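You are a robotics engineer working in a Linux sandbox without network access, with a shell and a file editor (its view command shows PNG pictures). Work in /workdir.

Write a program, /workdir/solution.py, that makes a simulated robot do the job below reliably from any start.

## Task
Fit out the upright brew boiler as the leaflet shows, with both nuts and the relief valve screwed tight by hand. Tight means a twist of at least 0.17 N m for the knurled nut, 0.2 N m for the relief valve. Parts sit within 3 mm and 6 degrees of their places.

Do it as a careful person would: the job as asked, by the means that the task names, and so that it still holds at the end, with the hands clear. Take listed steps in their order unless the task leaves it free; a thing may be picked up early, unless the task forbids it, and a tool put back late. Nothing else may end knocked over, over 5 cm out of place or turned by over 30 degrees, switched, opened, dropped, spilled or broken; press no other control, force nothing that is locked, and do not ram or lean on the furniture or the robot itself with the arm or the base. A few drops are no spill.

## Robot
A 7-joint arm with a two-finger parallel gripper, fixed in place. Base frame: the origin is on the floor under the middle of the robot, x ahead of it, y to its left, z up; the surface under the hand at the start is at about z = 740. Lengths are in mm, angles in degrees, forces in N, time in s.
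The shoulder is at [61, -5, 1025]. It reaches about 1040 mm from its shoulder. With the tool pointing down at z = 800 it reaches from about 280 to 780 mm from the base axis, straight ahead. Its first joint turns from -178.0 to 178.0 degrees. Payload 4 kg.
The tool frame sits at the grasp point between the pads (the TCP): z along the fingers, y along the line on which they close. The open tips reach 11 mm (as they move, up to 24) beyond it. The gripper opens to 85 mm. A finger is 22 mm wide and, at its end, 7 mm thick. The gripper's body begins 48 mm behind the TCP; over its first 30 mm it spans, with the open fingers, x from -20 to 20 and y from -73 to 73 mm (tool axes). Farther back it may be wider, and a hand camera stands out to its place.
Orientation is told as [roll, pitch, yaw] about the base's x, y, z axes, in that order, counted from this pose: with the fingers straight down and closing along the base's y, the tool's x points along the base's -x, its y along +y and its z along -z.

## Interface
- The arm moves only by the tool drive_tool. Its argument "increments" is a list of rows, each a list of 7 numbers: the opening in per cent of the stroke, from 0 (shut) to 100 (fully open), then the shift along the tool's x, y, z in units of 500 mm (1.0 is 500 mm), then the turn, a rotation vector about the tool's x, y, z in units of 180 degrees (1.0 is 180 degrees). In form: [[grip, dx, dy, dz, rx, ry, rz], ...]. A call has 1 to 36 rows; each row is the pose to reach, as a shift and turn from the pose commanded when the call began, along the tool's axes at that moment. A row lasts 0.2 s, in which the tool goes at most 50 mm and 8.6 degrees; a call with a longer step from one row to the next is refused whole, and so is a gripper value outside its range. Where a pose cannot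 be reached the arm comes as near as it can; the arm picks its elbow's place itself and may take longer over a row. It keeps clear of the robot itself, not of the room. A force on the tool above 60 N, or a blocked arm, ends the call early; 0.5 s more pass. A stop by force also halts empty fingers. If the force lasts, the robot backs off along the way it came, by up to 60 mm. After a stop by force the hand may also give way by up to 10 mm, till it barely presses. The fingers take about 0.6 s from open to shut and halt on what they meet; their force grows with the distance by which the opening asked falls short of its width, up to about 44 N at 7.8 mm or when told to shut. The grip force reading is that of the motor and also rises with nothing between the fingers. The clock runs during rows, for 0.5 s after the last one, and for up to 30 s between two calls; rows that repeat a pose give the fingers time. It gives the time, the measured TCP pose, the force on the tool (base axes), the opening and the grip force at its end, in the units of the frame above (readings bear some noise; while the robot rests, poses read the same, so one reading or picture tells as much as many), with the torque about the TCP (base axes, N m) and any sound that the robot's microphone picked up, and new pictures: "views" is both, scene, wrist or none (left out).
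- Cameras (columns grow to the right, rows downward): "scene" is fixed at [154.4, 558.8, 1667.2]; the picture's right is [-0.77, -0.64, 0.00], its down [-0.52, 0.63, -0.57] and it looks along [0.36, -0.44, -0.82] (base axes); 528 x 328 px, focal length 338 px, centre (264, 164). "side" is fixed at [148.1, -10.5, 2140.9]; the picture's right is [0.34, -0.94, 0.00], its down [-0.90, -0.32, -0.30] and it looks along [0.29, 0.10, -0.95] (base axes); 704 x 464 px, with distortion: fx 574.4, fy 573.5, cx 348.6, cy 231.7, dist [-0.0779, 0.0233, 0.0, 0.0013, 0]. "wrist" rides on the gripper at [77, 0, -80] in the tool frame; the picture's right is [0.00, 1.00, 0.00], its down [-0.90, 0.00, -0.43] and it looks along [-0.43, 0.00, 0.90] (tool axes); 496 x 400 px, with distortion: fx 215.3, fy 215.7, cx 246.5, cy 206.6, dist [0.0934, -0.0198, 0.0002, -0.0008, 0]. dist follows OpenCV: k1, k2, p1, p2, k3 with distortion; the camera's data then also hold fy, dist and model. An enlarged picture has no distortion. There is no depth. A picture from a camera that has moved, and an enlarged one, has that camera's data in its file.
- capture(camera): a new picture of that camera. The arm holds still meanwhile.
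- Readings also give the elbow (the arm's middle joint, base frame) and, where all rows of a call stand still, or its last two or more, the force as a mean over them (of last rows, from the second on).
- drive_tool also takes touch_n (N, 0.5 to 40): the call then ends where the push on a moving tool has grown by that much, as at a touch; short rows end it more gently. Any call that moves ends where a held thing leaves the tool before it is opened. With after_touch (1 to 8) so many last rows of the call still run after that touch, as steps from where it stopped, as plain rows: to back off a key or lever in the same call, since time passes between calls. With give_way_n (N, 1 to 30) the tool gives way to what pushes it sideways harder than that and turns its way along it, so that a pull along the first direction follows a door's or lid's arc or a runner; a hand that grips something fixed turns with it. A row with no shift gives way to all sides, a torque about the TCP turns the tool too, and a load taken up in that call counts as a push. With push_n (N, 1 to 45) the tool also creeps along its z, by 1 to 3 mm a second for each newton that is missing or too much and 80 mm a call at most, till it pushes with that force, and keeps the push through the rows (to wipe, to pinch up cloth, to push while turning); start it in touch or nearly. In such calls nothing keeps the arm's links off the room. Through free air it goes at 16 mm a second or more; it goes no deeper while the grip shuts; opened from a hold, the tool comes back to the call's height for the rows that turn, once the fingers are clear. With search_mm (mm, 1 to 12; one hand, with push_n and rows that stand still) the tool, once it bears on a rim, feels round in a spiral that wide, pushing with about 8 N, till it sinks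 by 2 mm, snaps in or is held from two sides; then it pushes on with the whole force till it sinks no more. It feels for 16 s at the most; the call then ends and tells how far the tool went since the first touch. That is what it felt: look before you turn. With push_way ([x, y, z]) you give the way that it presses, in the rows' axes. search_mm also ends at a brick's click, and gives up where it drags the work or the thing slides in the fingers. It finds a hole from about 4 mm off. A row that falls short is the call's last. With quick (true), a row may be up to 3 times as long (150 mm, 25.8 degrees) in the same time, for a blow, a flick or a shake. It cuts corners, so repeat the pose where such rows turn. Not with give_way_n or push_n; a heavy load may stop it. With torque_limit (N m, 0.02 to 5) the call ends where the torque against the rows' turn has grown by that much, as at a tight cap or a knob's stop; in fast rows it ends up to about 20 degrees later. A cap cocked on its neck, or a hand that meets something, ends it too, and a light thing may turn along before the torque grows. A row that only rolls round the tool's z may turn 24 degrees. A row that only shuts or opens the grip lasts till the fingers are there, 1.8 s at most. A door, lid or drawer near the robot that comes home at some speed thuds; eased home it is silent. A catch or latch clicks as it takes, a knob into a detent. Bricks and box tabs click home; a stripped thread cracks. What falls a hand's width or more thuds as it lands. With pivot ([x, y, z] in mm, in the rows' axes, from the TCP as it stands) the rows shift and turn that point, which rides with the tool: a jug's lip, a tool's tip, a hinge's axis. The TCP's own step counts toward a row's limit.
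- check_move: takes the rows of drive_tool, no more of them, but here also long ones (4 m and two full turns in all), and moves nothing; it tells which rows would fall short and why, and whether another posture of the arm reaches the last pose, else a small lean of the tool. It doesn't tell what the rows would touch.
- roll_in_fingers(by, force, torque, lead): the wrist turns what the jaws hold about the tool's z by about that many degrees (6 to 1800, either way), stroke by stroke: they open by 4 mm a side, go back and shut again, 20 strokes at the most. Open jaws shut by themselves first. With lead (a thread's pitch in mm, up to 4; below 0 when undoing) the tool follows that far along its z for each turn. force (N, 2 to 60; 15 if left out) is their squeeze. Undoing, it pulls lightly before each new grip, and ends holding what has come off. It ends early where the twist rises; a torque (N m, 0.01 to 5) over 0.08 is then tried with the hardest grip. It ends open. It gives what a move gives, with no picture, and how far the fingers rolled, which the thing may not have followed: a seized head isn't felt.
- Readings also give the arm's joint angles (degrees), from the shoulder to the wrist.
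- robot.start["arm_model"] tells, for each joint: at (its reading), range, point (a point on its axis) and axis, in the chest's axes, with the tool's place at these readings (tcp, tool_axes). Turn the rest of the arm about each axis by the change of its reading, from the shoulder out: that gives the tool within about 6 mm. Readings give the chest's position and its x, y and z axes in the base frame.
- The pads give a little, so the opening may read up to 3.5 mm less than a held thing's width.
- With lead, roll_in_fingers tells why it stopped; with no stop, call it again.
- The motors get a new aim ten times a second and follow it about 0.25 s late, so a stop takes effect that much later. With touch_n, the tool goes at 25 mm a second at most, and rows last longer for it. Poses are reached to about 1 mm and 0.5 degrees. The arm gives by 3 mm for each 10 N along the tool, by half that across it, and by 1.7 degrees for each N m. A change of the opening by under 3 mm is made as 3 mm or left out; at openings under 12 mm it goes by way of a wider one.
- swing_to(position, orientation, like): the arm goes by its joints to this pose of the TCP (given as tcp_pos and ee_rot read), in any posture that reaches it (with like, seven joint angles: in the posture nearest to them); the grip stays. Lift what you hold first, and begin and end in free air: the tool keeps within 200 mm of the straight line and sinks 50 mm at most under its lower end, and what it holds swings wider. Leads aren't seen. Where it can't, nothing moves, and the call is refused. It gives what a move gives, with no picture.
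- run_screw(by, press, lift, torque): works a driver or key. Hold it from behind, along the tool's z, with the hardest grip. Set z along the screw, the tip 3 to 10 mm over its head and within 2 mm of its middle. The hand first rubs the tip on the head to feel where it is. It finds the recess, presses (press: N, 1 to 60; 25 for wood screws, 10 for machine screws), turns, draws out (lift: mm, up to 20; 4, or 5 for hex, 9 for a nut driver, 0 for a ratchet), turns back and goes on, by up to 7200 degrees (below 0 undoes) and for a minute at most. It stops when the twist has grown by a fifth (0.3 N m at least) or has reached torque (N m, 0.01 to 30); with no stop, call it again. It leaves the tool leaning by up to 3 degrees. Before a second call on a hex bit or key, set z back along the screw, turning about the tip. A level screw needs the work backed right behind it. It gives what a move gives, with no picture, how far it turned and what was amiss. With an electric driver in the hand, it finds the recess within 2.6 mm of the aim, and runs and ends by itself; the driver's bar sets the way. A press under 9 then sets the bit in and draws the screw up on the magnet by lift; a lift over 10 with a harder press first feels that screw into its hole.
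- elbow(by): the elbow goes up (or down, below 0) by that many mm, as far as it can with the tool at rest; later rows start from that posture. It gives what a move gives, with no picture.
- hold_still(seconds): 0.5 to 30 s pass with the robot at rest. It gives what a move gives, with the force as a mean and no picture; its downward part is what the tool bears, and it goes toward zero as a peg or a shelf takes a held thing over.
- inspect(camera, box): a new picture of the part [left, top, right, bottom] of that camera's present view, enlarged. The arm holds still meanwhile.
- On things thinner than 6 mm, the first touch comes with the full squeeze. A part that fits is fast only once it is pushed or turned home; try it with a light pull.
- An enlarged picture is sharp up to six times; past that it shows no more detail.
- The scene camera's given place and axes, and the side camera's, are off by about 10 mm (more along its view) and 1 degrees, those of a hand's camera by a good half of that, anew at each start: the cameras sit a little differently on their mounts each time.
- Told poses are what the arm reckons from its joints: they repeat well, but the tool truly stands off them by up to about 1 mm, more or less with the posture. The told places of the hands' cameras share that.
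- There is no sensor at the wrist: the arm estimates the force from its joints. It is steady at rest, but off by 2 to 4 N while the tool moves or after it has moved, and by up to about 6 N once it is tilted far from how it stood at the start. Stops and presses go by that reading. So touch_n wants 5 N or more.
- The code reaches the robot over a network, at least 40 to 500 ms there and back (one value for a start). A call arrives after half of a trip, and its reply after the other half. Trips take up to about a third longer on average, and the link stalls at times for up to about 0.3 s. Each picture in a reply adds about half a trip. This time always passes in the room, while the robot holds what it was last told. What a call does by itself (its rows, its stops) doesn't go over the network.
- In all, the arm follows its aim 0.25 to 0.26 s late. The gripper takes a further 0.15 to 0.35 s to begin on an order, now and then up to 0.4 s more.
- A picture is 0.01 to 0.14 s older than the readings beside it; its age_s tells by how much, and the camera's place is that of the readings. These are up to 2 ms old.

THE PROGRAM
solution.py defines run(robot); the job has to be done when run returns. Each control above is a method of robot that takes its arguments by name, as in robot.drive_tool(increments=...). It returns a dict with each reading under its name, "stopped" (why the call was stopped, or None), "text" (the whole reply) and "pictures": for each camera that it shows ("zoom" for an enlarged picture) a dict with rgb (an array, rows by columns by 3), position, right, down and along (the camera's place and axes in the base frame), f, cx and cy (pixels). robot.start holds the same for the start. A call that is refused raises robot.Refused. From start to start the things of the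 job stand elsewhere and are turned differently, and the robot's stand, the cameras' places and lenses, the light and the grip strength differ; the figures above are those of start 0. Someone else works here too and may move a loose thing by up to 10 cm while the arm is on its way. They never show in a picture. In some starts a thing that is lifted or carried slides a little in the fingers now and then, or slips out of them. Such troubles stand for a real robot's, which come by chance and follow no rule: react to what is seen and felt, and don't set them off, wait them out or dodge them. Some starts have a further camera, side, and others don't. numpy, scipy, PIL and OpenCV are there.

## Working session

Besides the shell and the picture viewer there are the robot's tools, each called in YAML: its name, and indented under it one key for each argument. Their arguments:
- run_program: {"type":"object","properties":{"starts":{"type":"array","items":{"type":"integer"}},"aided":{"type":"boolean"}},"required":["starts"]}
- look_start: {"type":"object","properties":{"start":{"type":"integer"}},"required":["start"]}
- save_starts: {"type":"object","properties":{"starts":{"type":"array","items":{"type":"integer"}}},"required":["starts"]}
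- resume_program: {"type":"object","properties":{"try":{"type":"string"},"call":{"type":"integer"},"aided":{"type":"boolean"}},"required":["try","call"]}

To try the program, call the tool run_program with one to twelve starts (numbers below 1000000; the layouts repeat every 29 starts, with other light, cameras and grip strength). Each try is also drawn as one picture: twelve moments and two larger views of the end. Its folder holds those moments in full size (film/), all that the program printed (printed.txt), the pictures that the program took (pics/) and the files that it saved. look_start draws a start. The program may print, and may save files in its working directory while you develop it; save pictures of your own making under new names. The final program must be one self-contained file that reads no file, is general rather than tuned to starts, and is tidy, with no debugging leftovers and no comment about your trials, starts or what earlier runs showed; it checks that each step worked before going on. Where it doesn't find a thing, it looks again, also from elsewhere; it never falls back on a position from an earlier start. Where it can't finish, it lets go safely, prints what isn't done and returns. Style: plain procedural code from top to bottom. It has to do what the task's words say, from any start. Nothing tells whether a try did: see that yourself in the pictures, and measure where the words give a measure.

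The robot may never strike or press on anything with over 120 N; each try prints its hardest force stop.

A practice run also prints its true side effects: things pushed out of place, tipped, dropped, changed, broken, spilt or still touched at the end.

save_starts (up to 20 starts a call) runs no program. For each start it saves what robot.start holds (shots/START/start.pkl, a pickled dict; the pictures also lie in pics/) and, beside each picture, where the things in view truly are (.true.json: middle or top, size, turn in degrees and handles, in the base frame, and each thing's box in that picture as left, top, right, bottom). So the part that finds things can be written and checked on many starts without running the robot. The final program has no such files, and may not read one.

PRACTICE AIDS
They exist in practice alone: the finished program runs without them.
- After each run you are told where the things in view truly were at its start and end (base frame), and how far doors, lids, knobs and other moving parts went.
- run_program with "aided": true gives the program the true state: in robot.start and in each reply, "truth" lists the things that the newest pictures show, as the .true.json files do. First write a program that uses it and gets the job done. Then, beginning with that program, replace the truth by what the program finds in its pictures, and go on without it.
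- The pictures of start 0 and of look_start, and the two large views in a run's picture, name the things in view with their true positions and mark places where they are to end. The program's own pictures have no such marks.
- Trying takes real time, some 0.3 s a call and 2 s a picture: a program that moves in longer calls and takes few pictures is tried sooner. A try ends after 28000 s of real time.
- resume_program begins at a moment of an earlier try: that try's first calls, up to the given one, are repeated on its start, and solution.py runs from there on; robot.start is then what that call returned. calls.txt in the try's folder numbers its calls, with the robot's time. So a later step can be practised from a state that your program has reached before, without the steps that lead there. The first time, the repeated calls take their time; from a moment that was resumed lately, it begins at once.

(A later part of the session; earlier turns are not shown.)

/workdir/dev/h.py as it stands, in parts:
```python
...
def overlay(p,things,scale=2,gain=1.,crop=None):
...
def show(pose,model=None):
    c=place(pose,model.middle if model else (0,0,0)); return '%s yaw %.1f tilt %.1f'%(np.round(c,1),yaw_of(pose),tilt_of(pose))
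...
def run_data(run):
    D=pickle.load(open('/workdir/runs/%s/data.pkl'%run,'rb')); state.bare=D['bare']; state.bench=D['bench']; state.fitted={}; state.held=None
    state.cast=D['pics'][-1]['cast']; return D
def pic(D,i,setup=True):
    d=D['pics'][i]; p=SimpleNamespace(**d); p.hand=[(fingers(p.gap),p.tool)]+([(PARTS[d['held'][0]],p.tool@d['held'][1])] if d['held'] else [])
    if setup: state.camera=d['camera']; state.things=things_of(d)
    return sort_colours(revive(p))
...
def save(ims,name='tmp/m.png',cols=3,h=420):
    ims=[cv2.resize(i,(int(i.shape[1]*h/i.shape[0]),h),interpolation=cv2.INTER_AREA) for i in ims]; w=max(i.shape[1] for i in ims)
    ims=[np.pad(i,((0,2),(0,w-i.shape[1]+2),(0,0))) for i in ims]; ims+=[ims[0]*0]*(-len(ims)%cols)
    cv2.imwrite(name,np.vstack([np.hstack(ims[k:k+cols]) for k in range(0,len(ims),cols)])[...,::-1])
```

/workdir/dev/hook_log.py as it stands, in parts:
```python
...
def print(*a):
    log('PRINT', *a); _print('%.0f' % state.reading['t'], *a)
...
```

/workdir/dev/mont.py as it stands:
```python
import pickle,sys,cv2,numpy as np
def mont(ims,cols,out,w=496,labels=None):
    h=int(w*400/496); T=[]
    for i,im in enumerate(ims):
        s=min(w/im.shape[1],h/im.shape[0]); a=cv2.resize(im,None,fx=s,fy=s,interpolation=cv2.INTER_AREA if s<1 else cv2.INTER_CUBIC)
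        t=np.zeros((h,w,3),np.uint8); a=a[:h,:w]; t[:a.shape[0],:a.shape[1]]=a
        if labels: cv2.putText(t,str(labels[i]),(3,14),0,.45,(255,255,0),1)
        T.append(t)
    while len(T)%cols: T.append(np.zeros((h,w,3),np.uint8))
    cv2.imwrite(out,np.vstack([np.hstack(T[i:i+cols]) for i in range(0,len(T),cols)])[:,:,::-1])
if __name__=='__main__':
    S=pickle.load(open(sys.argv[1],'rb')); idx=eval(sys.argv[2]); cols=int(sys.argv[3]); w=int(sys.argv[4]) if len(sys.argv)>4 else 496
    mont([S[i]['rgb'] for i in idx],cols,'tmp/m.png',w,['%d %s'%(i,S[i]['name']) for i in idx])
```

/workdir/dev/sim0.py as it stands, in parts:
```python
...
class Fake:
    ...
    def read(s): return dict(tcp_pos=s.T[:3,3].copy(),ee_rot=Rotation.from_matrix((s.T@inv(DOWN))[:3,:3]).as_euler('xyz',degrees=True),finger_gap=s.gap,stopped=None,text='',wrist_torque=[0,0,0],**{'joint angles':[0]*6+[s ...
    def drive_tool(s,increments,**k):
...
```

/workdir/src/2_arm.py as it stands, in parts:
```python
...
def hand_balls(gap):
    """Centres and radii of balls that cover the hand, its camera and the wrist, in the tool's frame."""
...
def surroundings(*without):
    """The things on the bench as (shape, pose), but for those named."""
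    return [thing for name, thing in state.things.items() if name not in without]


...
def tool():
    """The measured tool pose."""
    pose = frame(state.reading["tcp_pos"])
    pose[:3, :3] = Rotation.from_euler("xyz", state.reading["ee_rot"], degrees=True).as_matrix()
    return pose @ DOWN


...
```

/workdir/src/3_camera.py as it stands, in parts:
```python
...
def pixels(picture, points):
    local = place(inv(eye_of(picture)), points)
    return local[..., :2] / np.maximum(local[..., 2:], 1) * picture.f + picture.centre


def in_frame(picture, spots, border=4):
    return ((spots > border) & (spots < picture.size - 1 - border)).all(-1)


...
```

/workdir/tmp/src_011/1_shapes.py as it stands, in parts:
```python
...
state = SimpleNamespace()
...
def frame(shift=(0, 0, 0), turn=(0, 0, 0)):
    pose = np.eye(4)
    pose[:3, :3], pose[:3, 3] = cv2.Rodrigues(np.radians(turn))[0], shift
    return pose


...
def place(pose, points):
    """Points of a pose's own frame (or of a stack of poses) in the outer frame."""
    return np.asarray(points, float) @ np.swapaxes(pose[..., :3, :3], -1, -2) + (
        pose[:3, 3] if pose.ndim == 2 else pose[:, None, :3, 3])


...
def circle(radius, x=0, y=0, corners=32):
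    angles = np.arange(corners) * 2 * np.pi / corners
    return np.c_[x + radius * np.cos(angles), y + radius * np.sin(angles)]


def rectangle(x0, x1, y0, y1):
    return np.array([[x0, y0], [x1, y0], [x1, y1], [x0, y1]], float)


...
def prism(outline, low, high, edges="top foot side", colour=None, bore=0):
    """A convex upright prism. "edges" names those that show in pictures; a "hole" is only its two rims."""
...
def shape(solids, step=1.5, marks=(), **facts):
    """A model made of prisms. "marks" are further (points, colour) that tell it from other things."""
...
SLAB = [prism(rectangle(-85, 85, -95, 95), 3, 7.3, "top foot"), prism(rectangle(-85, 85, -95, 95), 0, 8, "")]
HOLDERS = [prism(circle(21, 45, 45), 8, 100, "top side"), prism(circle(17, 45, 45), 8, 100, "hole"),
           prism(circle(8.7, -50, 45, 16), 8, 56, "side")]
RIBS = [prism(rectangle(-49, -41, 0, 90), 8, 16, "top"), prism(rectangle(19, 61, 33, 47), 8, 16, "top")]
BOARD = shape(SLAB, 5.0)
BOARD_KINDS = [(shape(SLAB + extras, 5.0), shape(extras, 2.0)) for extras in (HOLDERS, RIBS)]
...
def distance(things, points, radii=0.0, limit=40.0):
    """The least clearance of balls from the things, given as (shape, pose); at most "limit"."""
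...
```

```bash
cd /workdir && cat > dev/v6.py <<'E'
exec(open('/workdir/dev/h.py').read())
D=run_data('015_start9'); ims=[]
for i,pos,rot in ((96,[587.0, -220.7, 793.8],[0.3, 10.9, -168.7]),(108,[611.4, -219.5, 799.0],[1.2, -19.1, -166.4]),(120,[599.4, -222.9, 779.5],[15.0, -4.1, -168.2])):
    p=pic(D,i); state.reading=dict(tcp_pos=pos,ee_rot=rot); T=tool(); nm=[n for n,(m,w) in state.things.items() if m is BOARD_KINDS[0][0]][0]; m,w=state.things[nm]
    print('board',show(w),[(t['centre'],t['yaw']) for t in p.truth if 'board' in t['name']])
    for n,pt in (('holder top',(-50,45,56)),('tube top',(45,45,100)),('tube mid',(45,45,60))):
        print(n,place(inv(T)@w,pt))
    c,r=hand_balls(35)
    for b in m.bodies: print('  ',round(distance([(SimpleNamespace(bodies=[b]),w)],place(T,c),r),1),end='')
    print()
    P=[pic(D,i-1,False),p]
    for R,top in product((8.5,9,9.5),(54,56,58,60)):
        H=shape([prism(circle(R,corners=24),8,top,'top side foot')],1.)
        po,s=fit(H,w@frame((-50,45,0)),P,(3,3,.01,.01,.01,.01),20)
        if s>.5: print('   R',R,top,place(inv(w),po[:3,3]),round(s,2))
    po,s=fit(m,w,P,(3,3,.01,.01,.01,2),14,surroundings(nm)); print('refit',show(po),s)
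    ims+=[overlay(q,[(m,po)],2) for q in P]
save(ims,cols=2,h=480)
E
python3 dev/v6.py
```

```text
board [ 581.5 -253.9  740.1] yaw -85.8 tilt 0.0 [([581.0, -253.0, 790.0], -86.0)]
holder top [ 38.66 -12.64   5.06]
tube top [ 35.52  81.88 -39.85]
tube mid [27.96 81.68 -0.57]
   21.7   21.0   13.7   15.5
   R 8.5 54 [-50.46  43.87  -0.  ] 0.52
   R 9 54 [-50.09  44.3   -0.  ] 0.55
   R 9 56 [-50.1   44.31  -0.  ] 0.5
   R 9.5 54 [-50.64  44.93  -0.  ] 0.56
   R 9.5 56 [-50.65  44.93  -0.  ] 0.55
   R 9.5 58 [-50.67  44.95  -0.  ] 0.51
   R 9.5 60 [-50.67  44.94  -0.  ] 0.52
refit [ 580.3 -253.6  740.1] yaw -85.9 tilt 0.0 0.8288415792242935
board [ 587.7 -260.4  740.1] yaw -84.1 tilt 0.0 [([587.0, -260.0, 790.0], -84.0)]
holder top [18.6  -9.28 -3.57]
tube top [ -7.86  85.63 -38.98]
tube mid [ 5.22 84.83 -1.19]
   25.9   25.2   9.0   2.8
   R 8.5 54 [-50.54  43.46  -0.  ] 0.57
   R 9 54 [-50.16  43.91  -0.  ] 0.65
   R 9 56 [-50.16  43.91  -0.  ] 0.56
   R 9 58 [-50.15  43.91  -0.  ] 0.55
   R 9 60 [-50.15  43.91  -0.  ] 0.56
   R 9.5 54 [-49.8   44.35  -0.  ] 0.55
   R 9.5 56 [-50.84  44.54  -0.  ] 0.54
   R 9.5 58 [-49.81  44.35  -0.  ] 0.51
refit [ 586.3 -260.2  740.1] yaw -84.1 tilt 0.0 0.830791606714851
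board [ 588.8 -263.6  740. ] yaw -85.0 tilt 0.0 [([587.0, -264.0, 790.0], -85.0)]
holder top [ 30.62  -1.53 -19.84]
tube top [ 16.23 100.74 -37.04]
tube mid [19.09 90.41  1.5 ]
   3.1   2.4   23.7   14.5
   R 8.5 54 [-50.52  43.35  -0.  ] 0.52
   R 8.5 56 [-50.52  43.35  -0.  ] 0.51
   R 9 54 [-49.89  43.68  -0.  ] 0.8
   R 9 56 [-50.11  43.76  -0.  ] 0.75
   R 9 58 [-50.08  43.76  -0.  ] 0.69
   R 9 60 [-50.08  43.76  -0.  ] 0.69
   R 9.5 54 [-49.76  44.17  -0.  ] 0.56
   R 9.5 56 [-50.95  44.51  -0.  ] 0.54
   R 9.5 58 [-50.94  44.5   -0.  ] 0.56
   R 9.5 60 [-50.95  44.51  -0.  ] 0.52
refit [ 587.1 -263.6  740. ] yaw -85.0 tilt 0.0 0.8990207019652057
```

View /workdir/tmp/m.png

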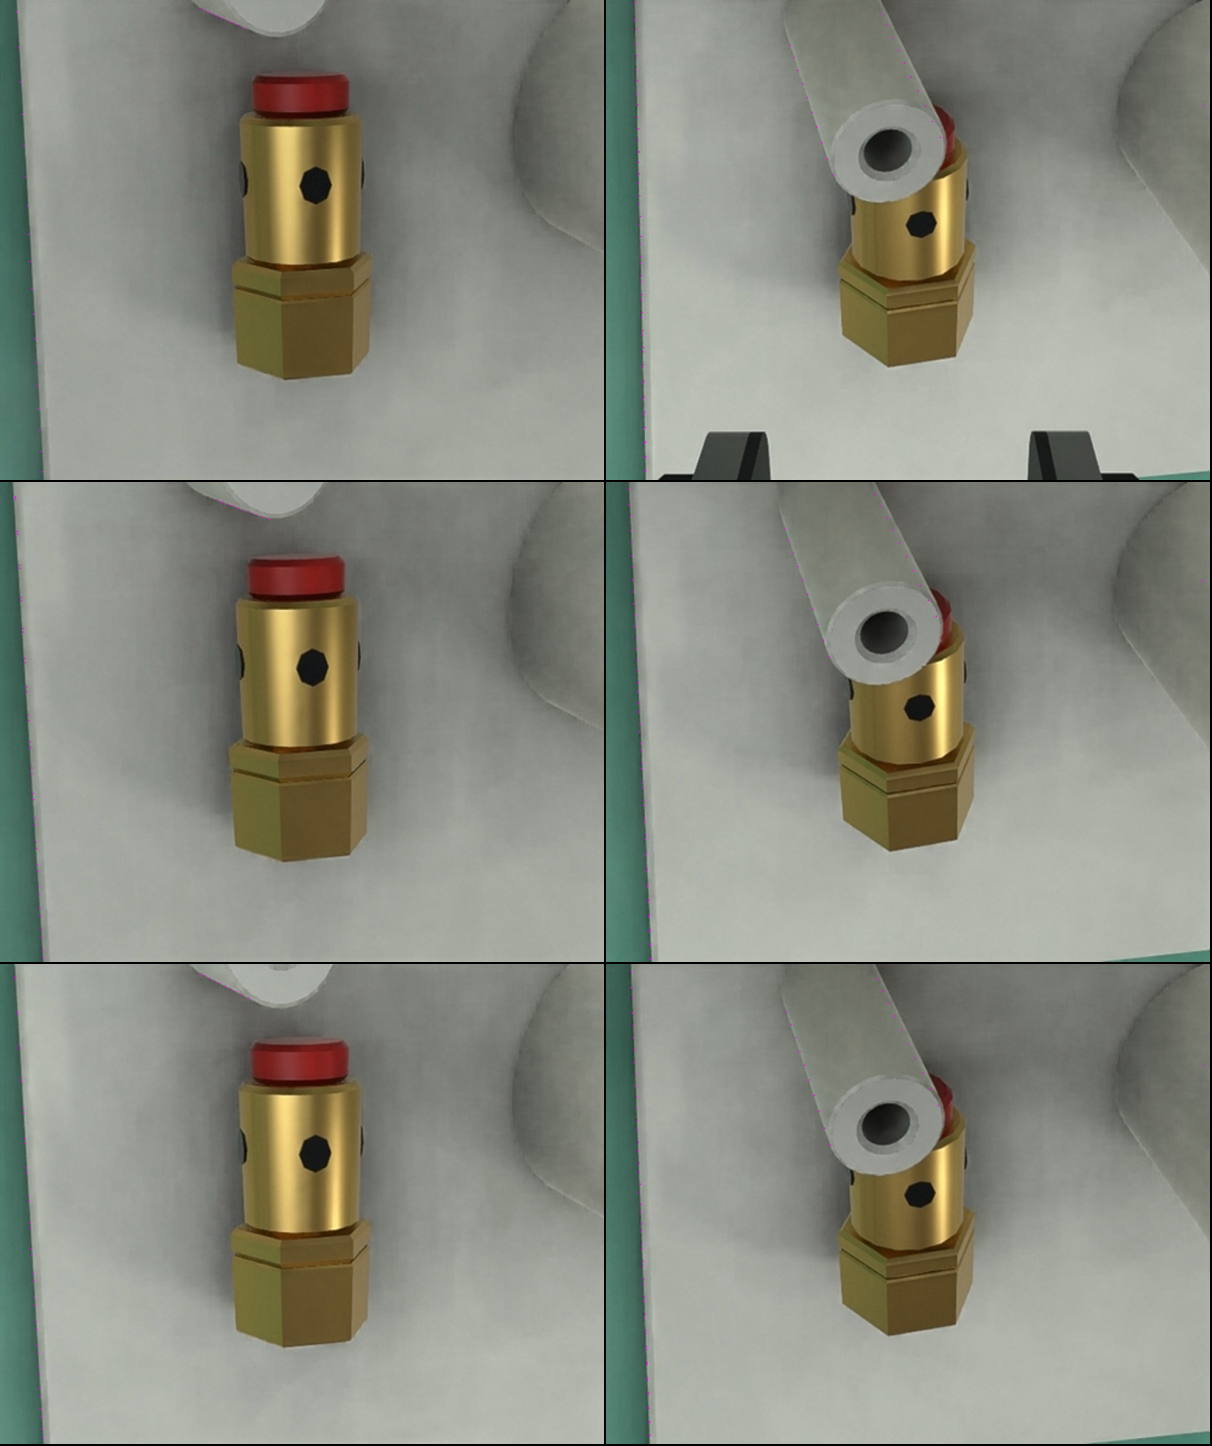

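```bash
cd /workdir && cat > dev/v5.py <<'E'
exec(open('/workdir/dev/h.py').read())
D=run_data(sys.argv[1]); ims=[]; pic(D,int(sys.argv[3])); m=[t for t in state.things.values() if t[0] is BOARD_KINDS[0][0]]
for i in eval(sys.argv[2]):
    p=pic(D,i,False); ims.append(overlay(p,m,4,crop=30))
save(ims,cols=2,h=620)
E
python3 dev/v5.py 015_start9 "[97,98,105,106]" 107
```

```text
(no output)
```

View /workdir/tmp/m.png

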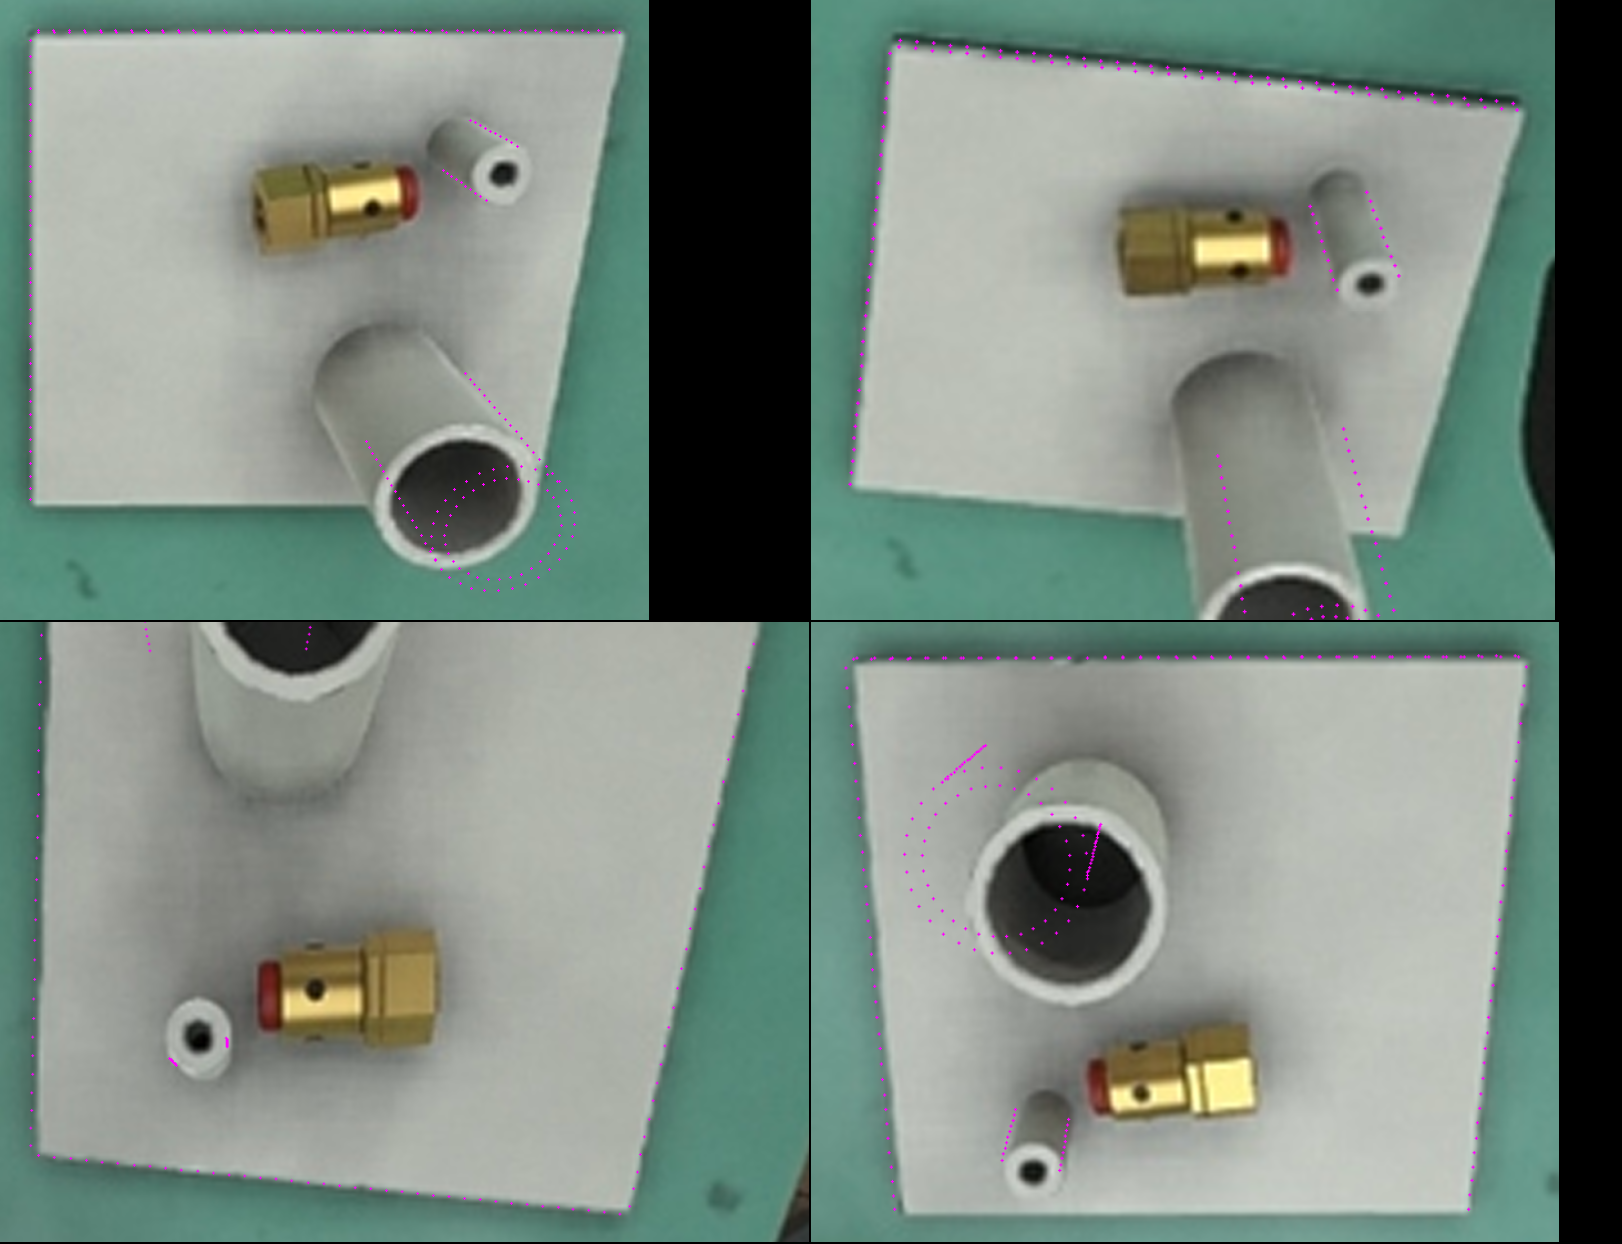

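```bash
cd /workdir && cat > dev/v7.py <<'E'
exec(open('/workdir/dev/h.py').read())
ims=[]
for run in sorted(glob.glob('runs/015_*')+glob.glob('runs/012_*')):
    try:
        D=run_data(run[5:]); i=next(k for k,d in enumerate(D['pics']) if 'gasket' in d['things'] and any(n.startswith('board') for n in d['things']))
    except Exception as e: print(run,e); continue
    pic(D,i); ms=[t for t in state.things.values() if t[0] is BOARD_KINDS[0][0]]
    if not ms: print(run,'none'); continue
    m,w=ms[0]; P=[pic(D,k,False) for k in range(10)]; P=[p for p in P if in_frame(p,pixels(p,place(w,(35,30,100))))]
    res=[]
    for R,r in ((22,18),(23,19),(24,20),(23.5,19.5)):
        H=shape([prism(circle(R),8,99.5,'top side'),prism(circle(r),8,100,'hole')],2.)
        for x,y in product((25,35,45),(20,30,45)):
            po,s=fit(H,w@frame((x,y,0)),P,(5,5,1,.01,.01,.01),10); res.append((s,R,place(inv(w),po[:3,3])))
    print(run,len(P),max(res,key=lambda r:r[0]))
E
python3 dev/v7.py
```

```text
runs/012_start0 5 (np.float64(0.7522395769754897), 23, array([34.81, 29.46, -0.06]))
runs/012_start10 4 (np.float64(0.7968759721801193), 23, array([34.79, 29.14, -0.43]))
runs/012_start11 4 (np.float64(0.6621624918182658), 23, array([34.45, 29.35, -0.2 ]))
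runs/012_start14 3 (np.float64(0.8303623291795993), 23, array([35.09, 29.66,  0.01]))
runs/012_start15 4 (np.float64(0.7531975102444358), 23.5, array([35.86, 30.39,  0.75]))
runs/012_start19 2 (np.float64(0.7843310692770915), 23, array([34.92, 29.29,  0.31]))
runs/012_start8 4 (np.float64(0.7940854803285634), 23, array([34.71, 29.51, -0.56]))
runs/012_start9 2 (np.float64(0.8120488979515027), 23, array([34.63, 28.84, -0.19]))
runs/015_start0 5 (np.float64(0.7614669800162202), 23, array([35.19, 29.53, -0.03]))
runs/015_start11 4 (np.float64(0.6174275856657822), 23.5, array([34.9 , 29.42, -0.03]))
runs/015_start15 4 (np.float64(0.8268780191497348), 23, array([34.83, 28.9 ,  0.05]))
runs/015_start19 3 (np.float64(0.7297552435316591), 23, array([35.88, 29.69, -0.07]))
runs/015_start6 3 (np.float64(0.6976307911731835), 23, array([35.17, 29.24, -0.69]))
runs/015_start9 2 (np.float64(0.817615019470792), 23, array([34.43, 28.92,  0.17]))
```

```bash
cd /workdir && python3 - <<'E'
import re
p='src/1_shapes.py'; s=open(p).read()
s=s.replace('''HOLDERS = [prism(circle(21, 45, 45), 8, 100, "top side"), prism(circle(17, 45, 45), 8, 100, "hole"),
           prism(circle(8.7, -50, 45, 16), 8, 56, "side")]''','''HOLDERS = [prism(circle(23, 35, 29.5), 8, 100, "top side"), prism(circle(19, 35, 29.5), 8, 100, "hole"),
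           prism(circle(9, -50, 44.5, 16), 8, 56, "side")]''')
open(p,'w').write(s)
E
cat > dev/v5.py <<'E'
exec(open('/workdir/dev/h.py').read())
D=run_data(sys.argv[1]); ims=[]; pic(D,int(sys.argv[3])); m=list(state.things.values())
for i in eval(sys.argv[2]):
    p=pic(D,i,False); ims.append(overlay(p,m,2))
save(ims,cols=2,h=560)
E
python3 dev/v5.py 015_start9 "[97,100,101,102,103,104]" 107
```

```text
(no output)
```

View /workdir/tmp/m.png

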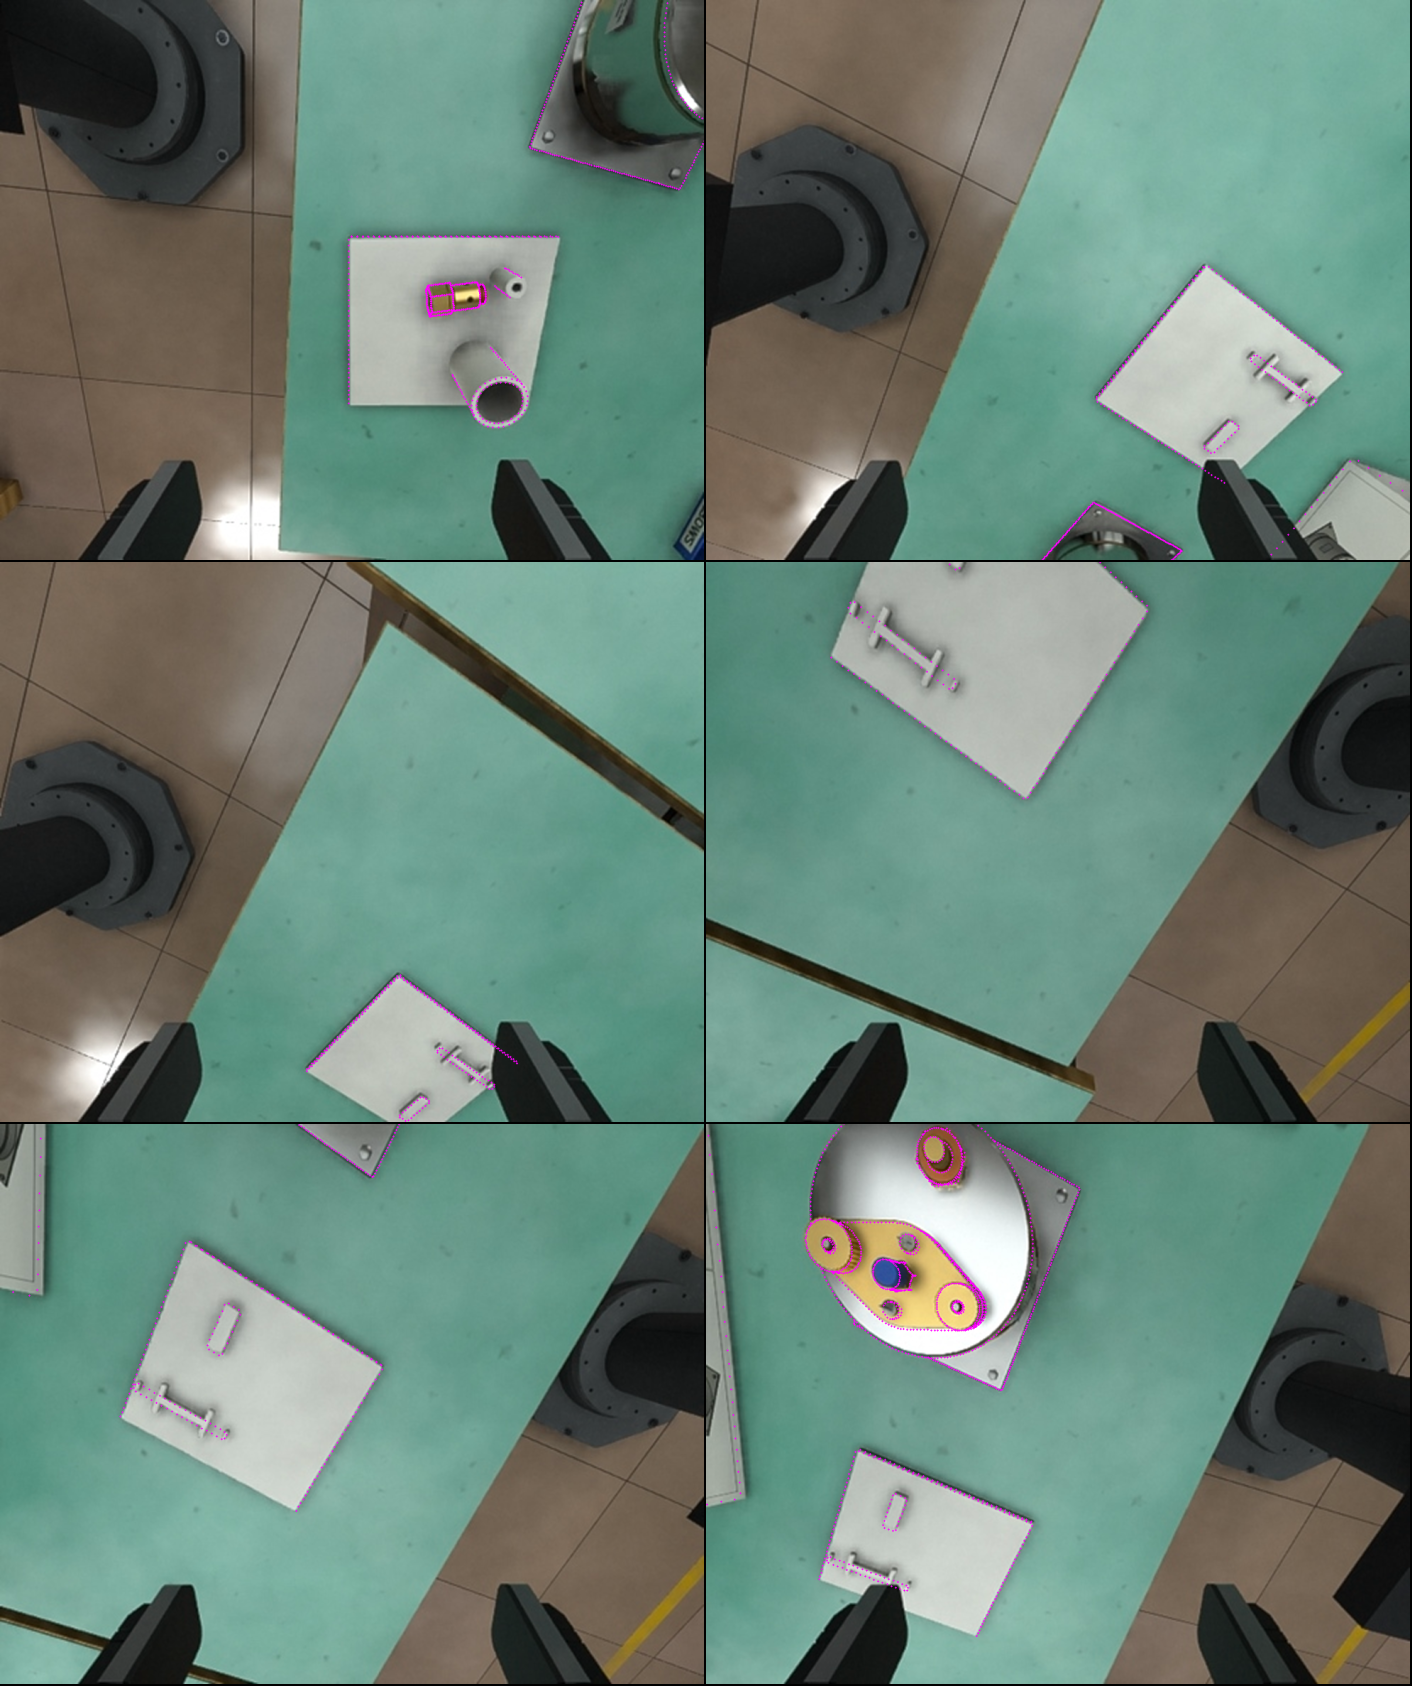

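```bash
cd /workdir && cat > dev/v8.py <<'E'
exec(open('/workdir/dev/h.py').read())
D=run_data('015_start9'); ims=[]; pic(D,107); m,w=[t for t in state.things.values() if t[0] is BOARD_KINDS[1][0]][0]
G=np.stack(np.meshgrid(np.arange(-85,85,.25),np.arange(100,-10,-.25),[16]),-1)[:,:,0]
for i in (100,102,103,104):
    p=pic(D,i,False); u=pixels(p,place(w,G)).astype(np.float32); im=cv2.remap(p.rgb,u,None,cv2.INTER_CUBIC); im=np.clip((im-100)*2,0,255).astype(np.uint8)
    for x in range(-80,85,10):
        for y in range(0,100,10): cv2.circle(im,((x+85)*4,(100-y)*4),1,(255,0,0),-1)
    ims.append(im)
save(ims,cols=2,h=440)
E
python3 dev/v8.py
```

```text
(no output)
```

View /workdir/tmp/m.png

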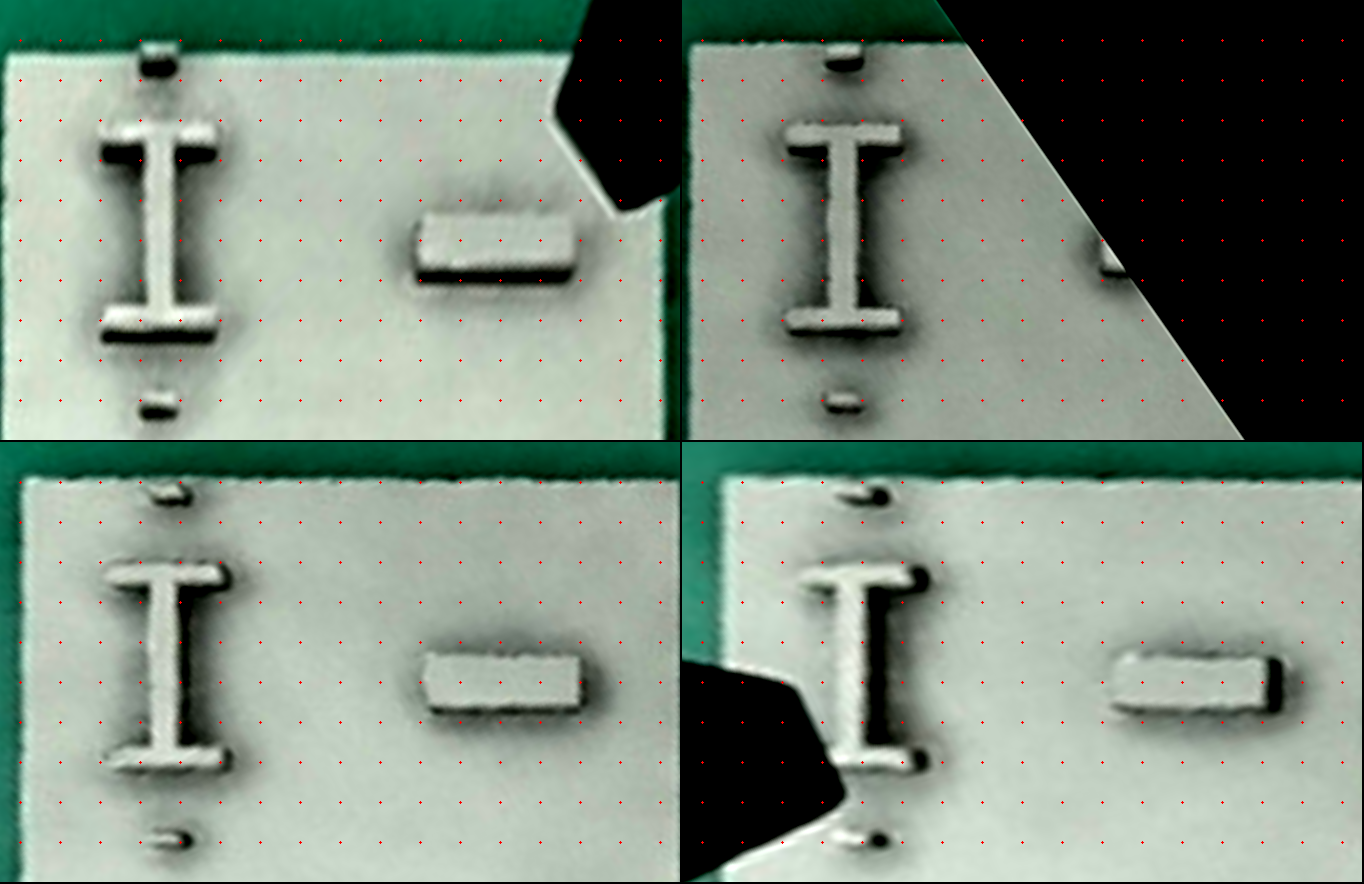

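```bash
cd /workdir && python3 - <<'E'
p='src/1_shapes.py'; s=open(p).read()
s=s.replace('''RIBS = [prism(rectangle(-49, -41, 0, 90), 8, 16, "top"), prism(rectangle(19, 61, 33, 47), 8, 16, "top")]''',
'''RIBS = [prism(rectangle(*sides), 8, 16, "top")
        for sides in ((-49, -41, -2, 89), (-59, -31, 18, 24), (-59, -31, 63, 69), (20, 60, 33, 47))]''')
open(p,'w').write(s)
E
cat > solution.py <<'E'
def run(robot):
    r = robot.drive_tool(increments=[[0,0,0,0,0,0,0]]*6)
    print('grip', r['gripper_force'], r['finger_gap'])
E
```

```text
(no output)
```

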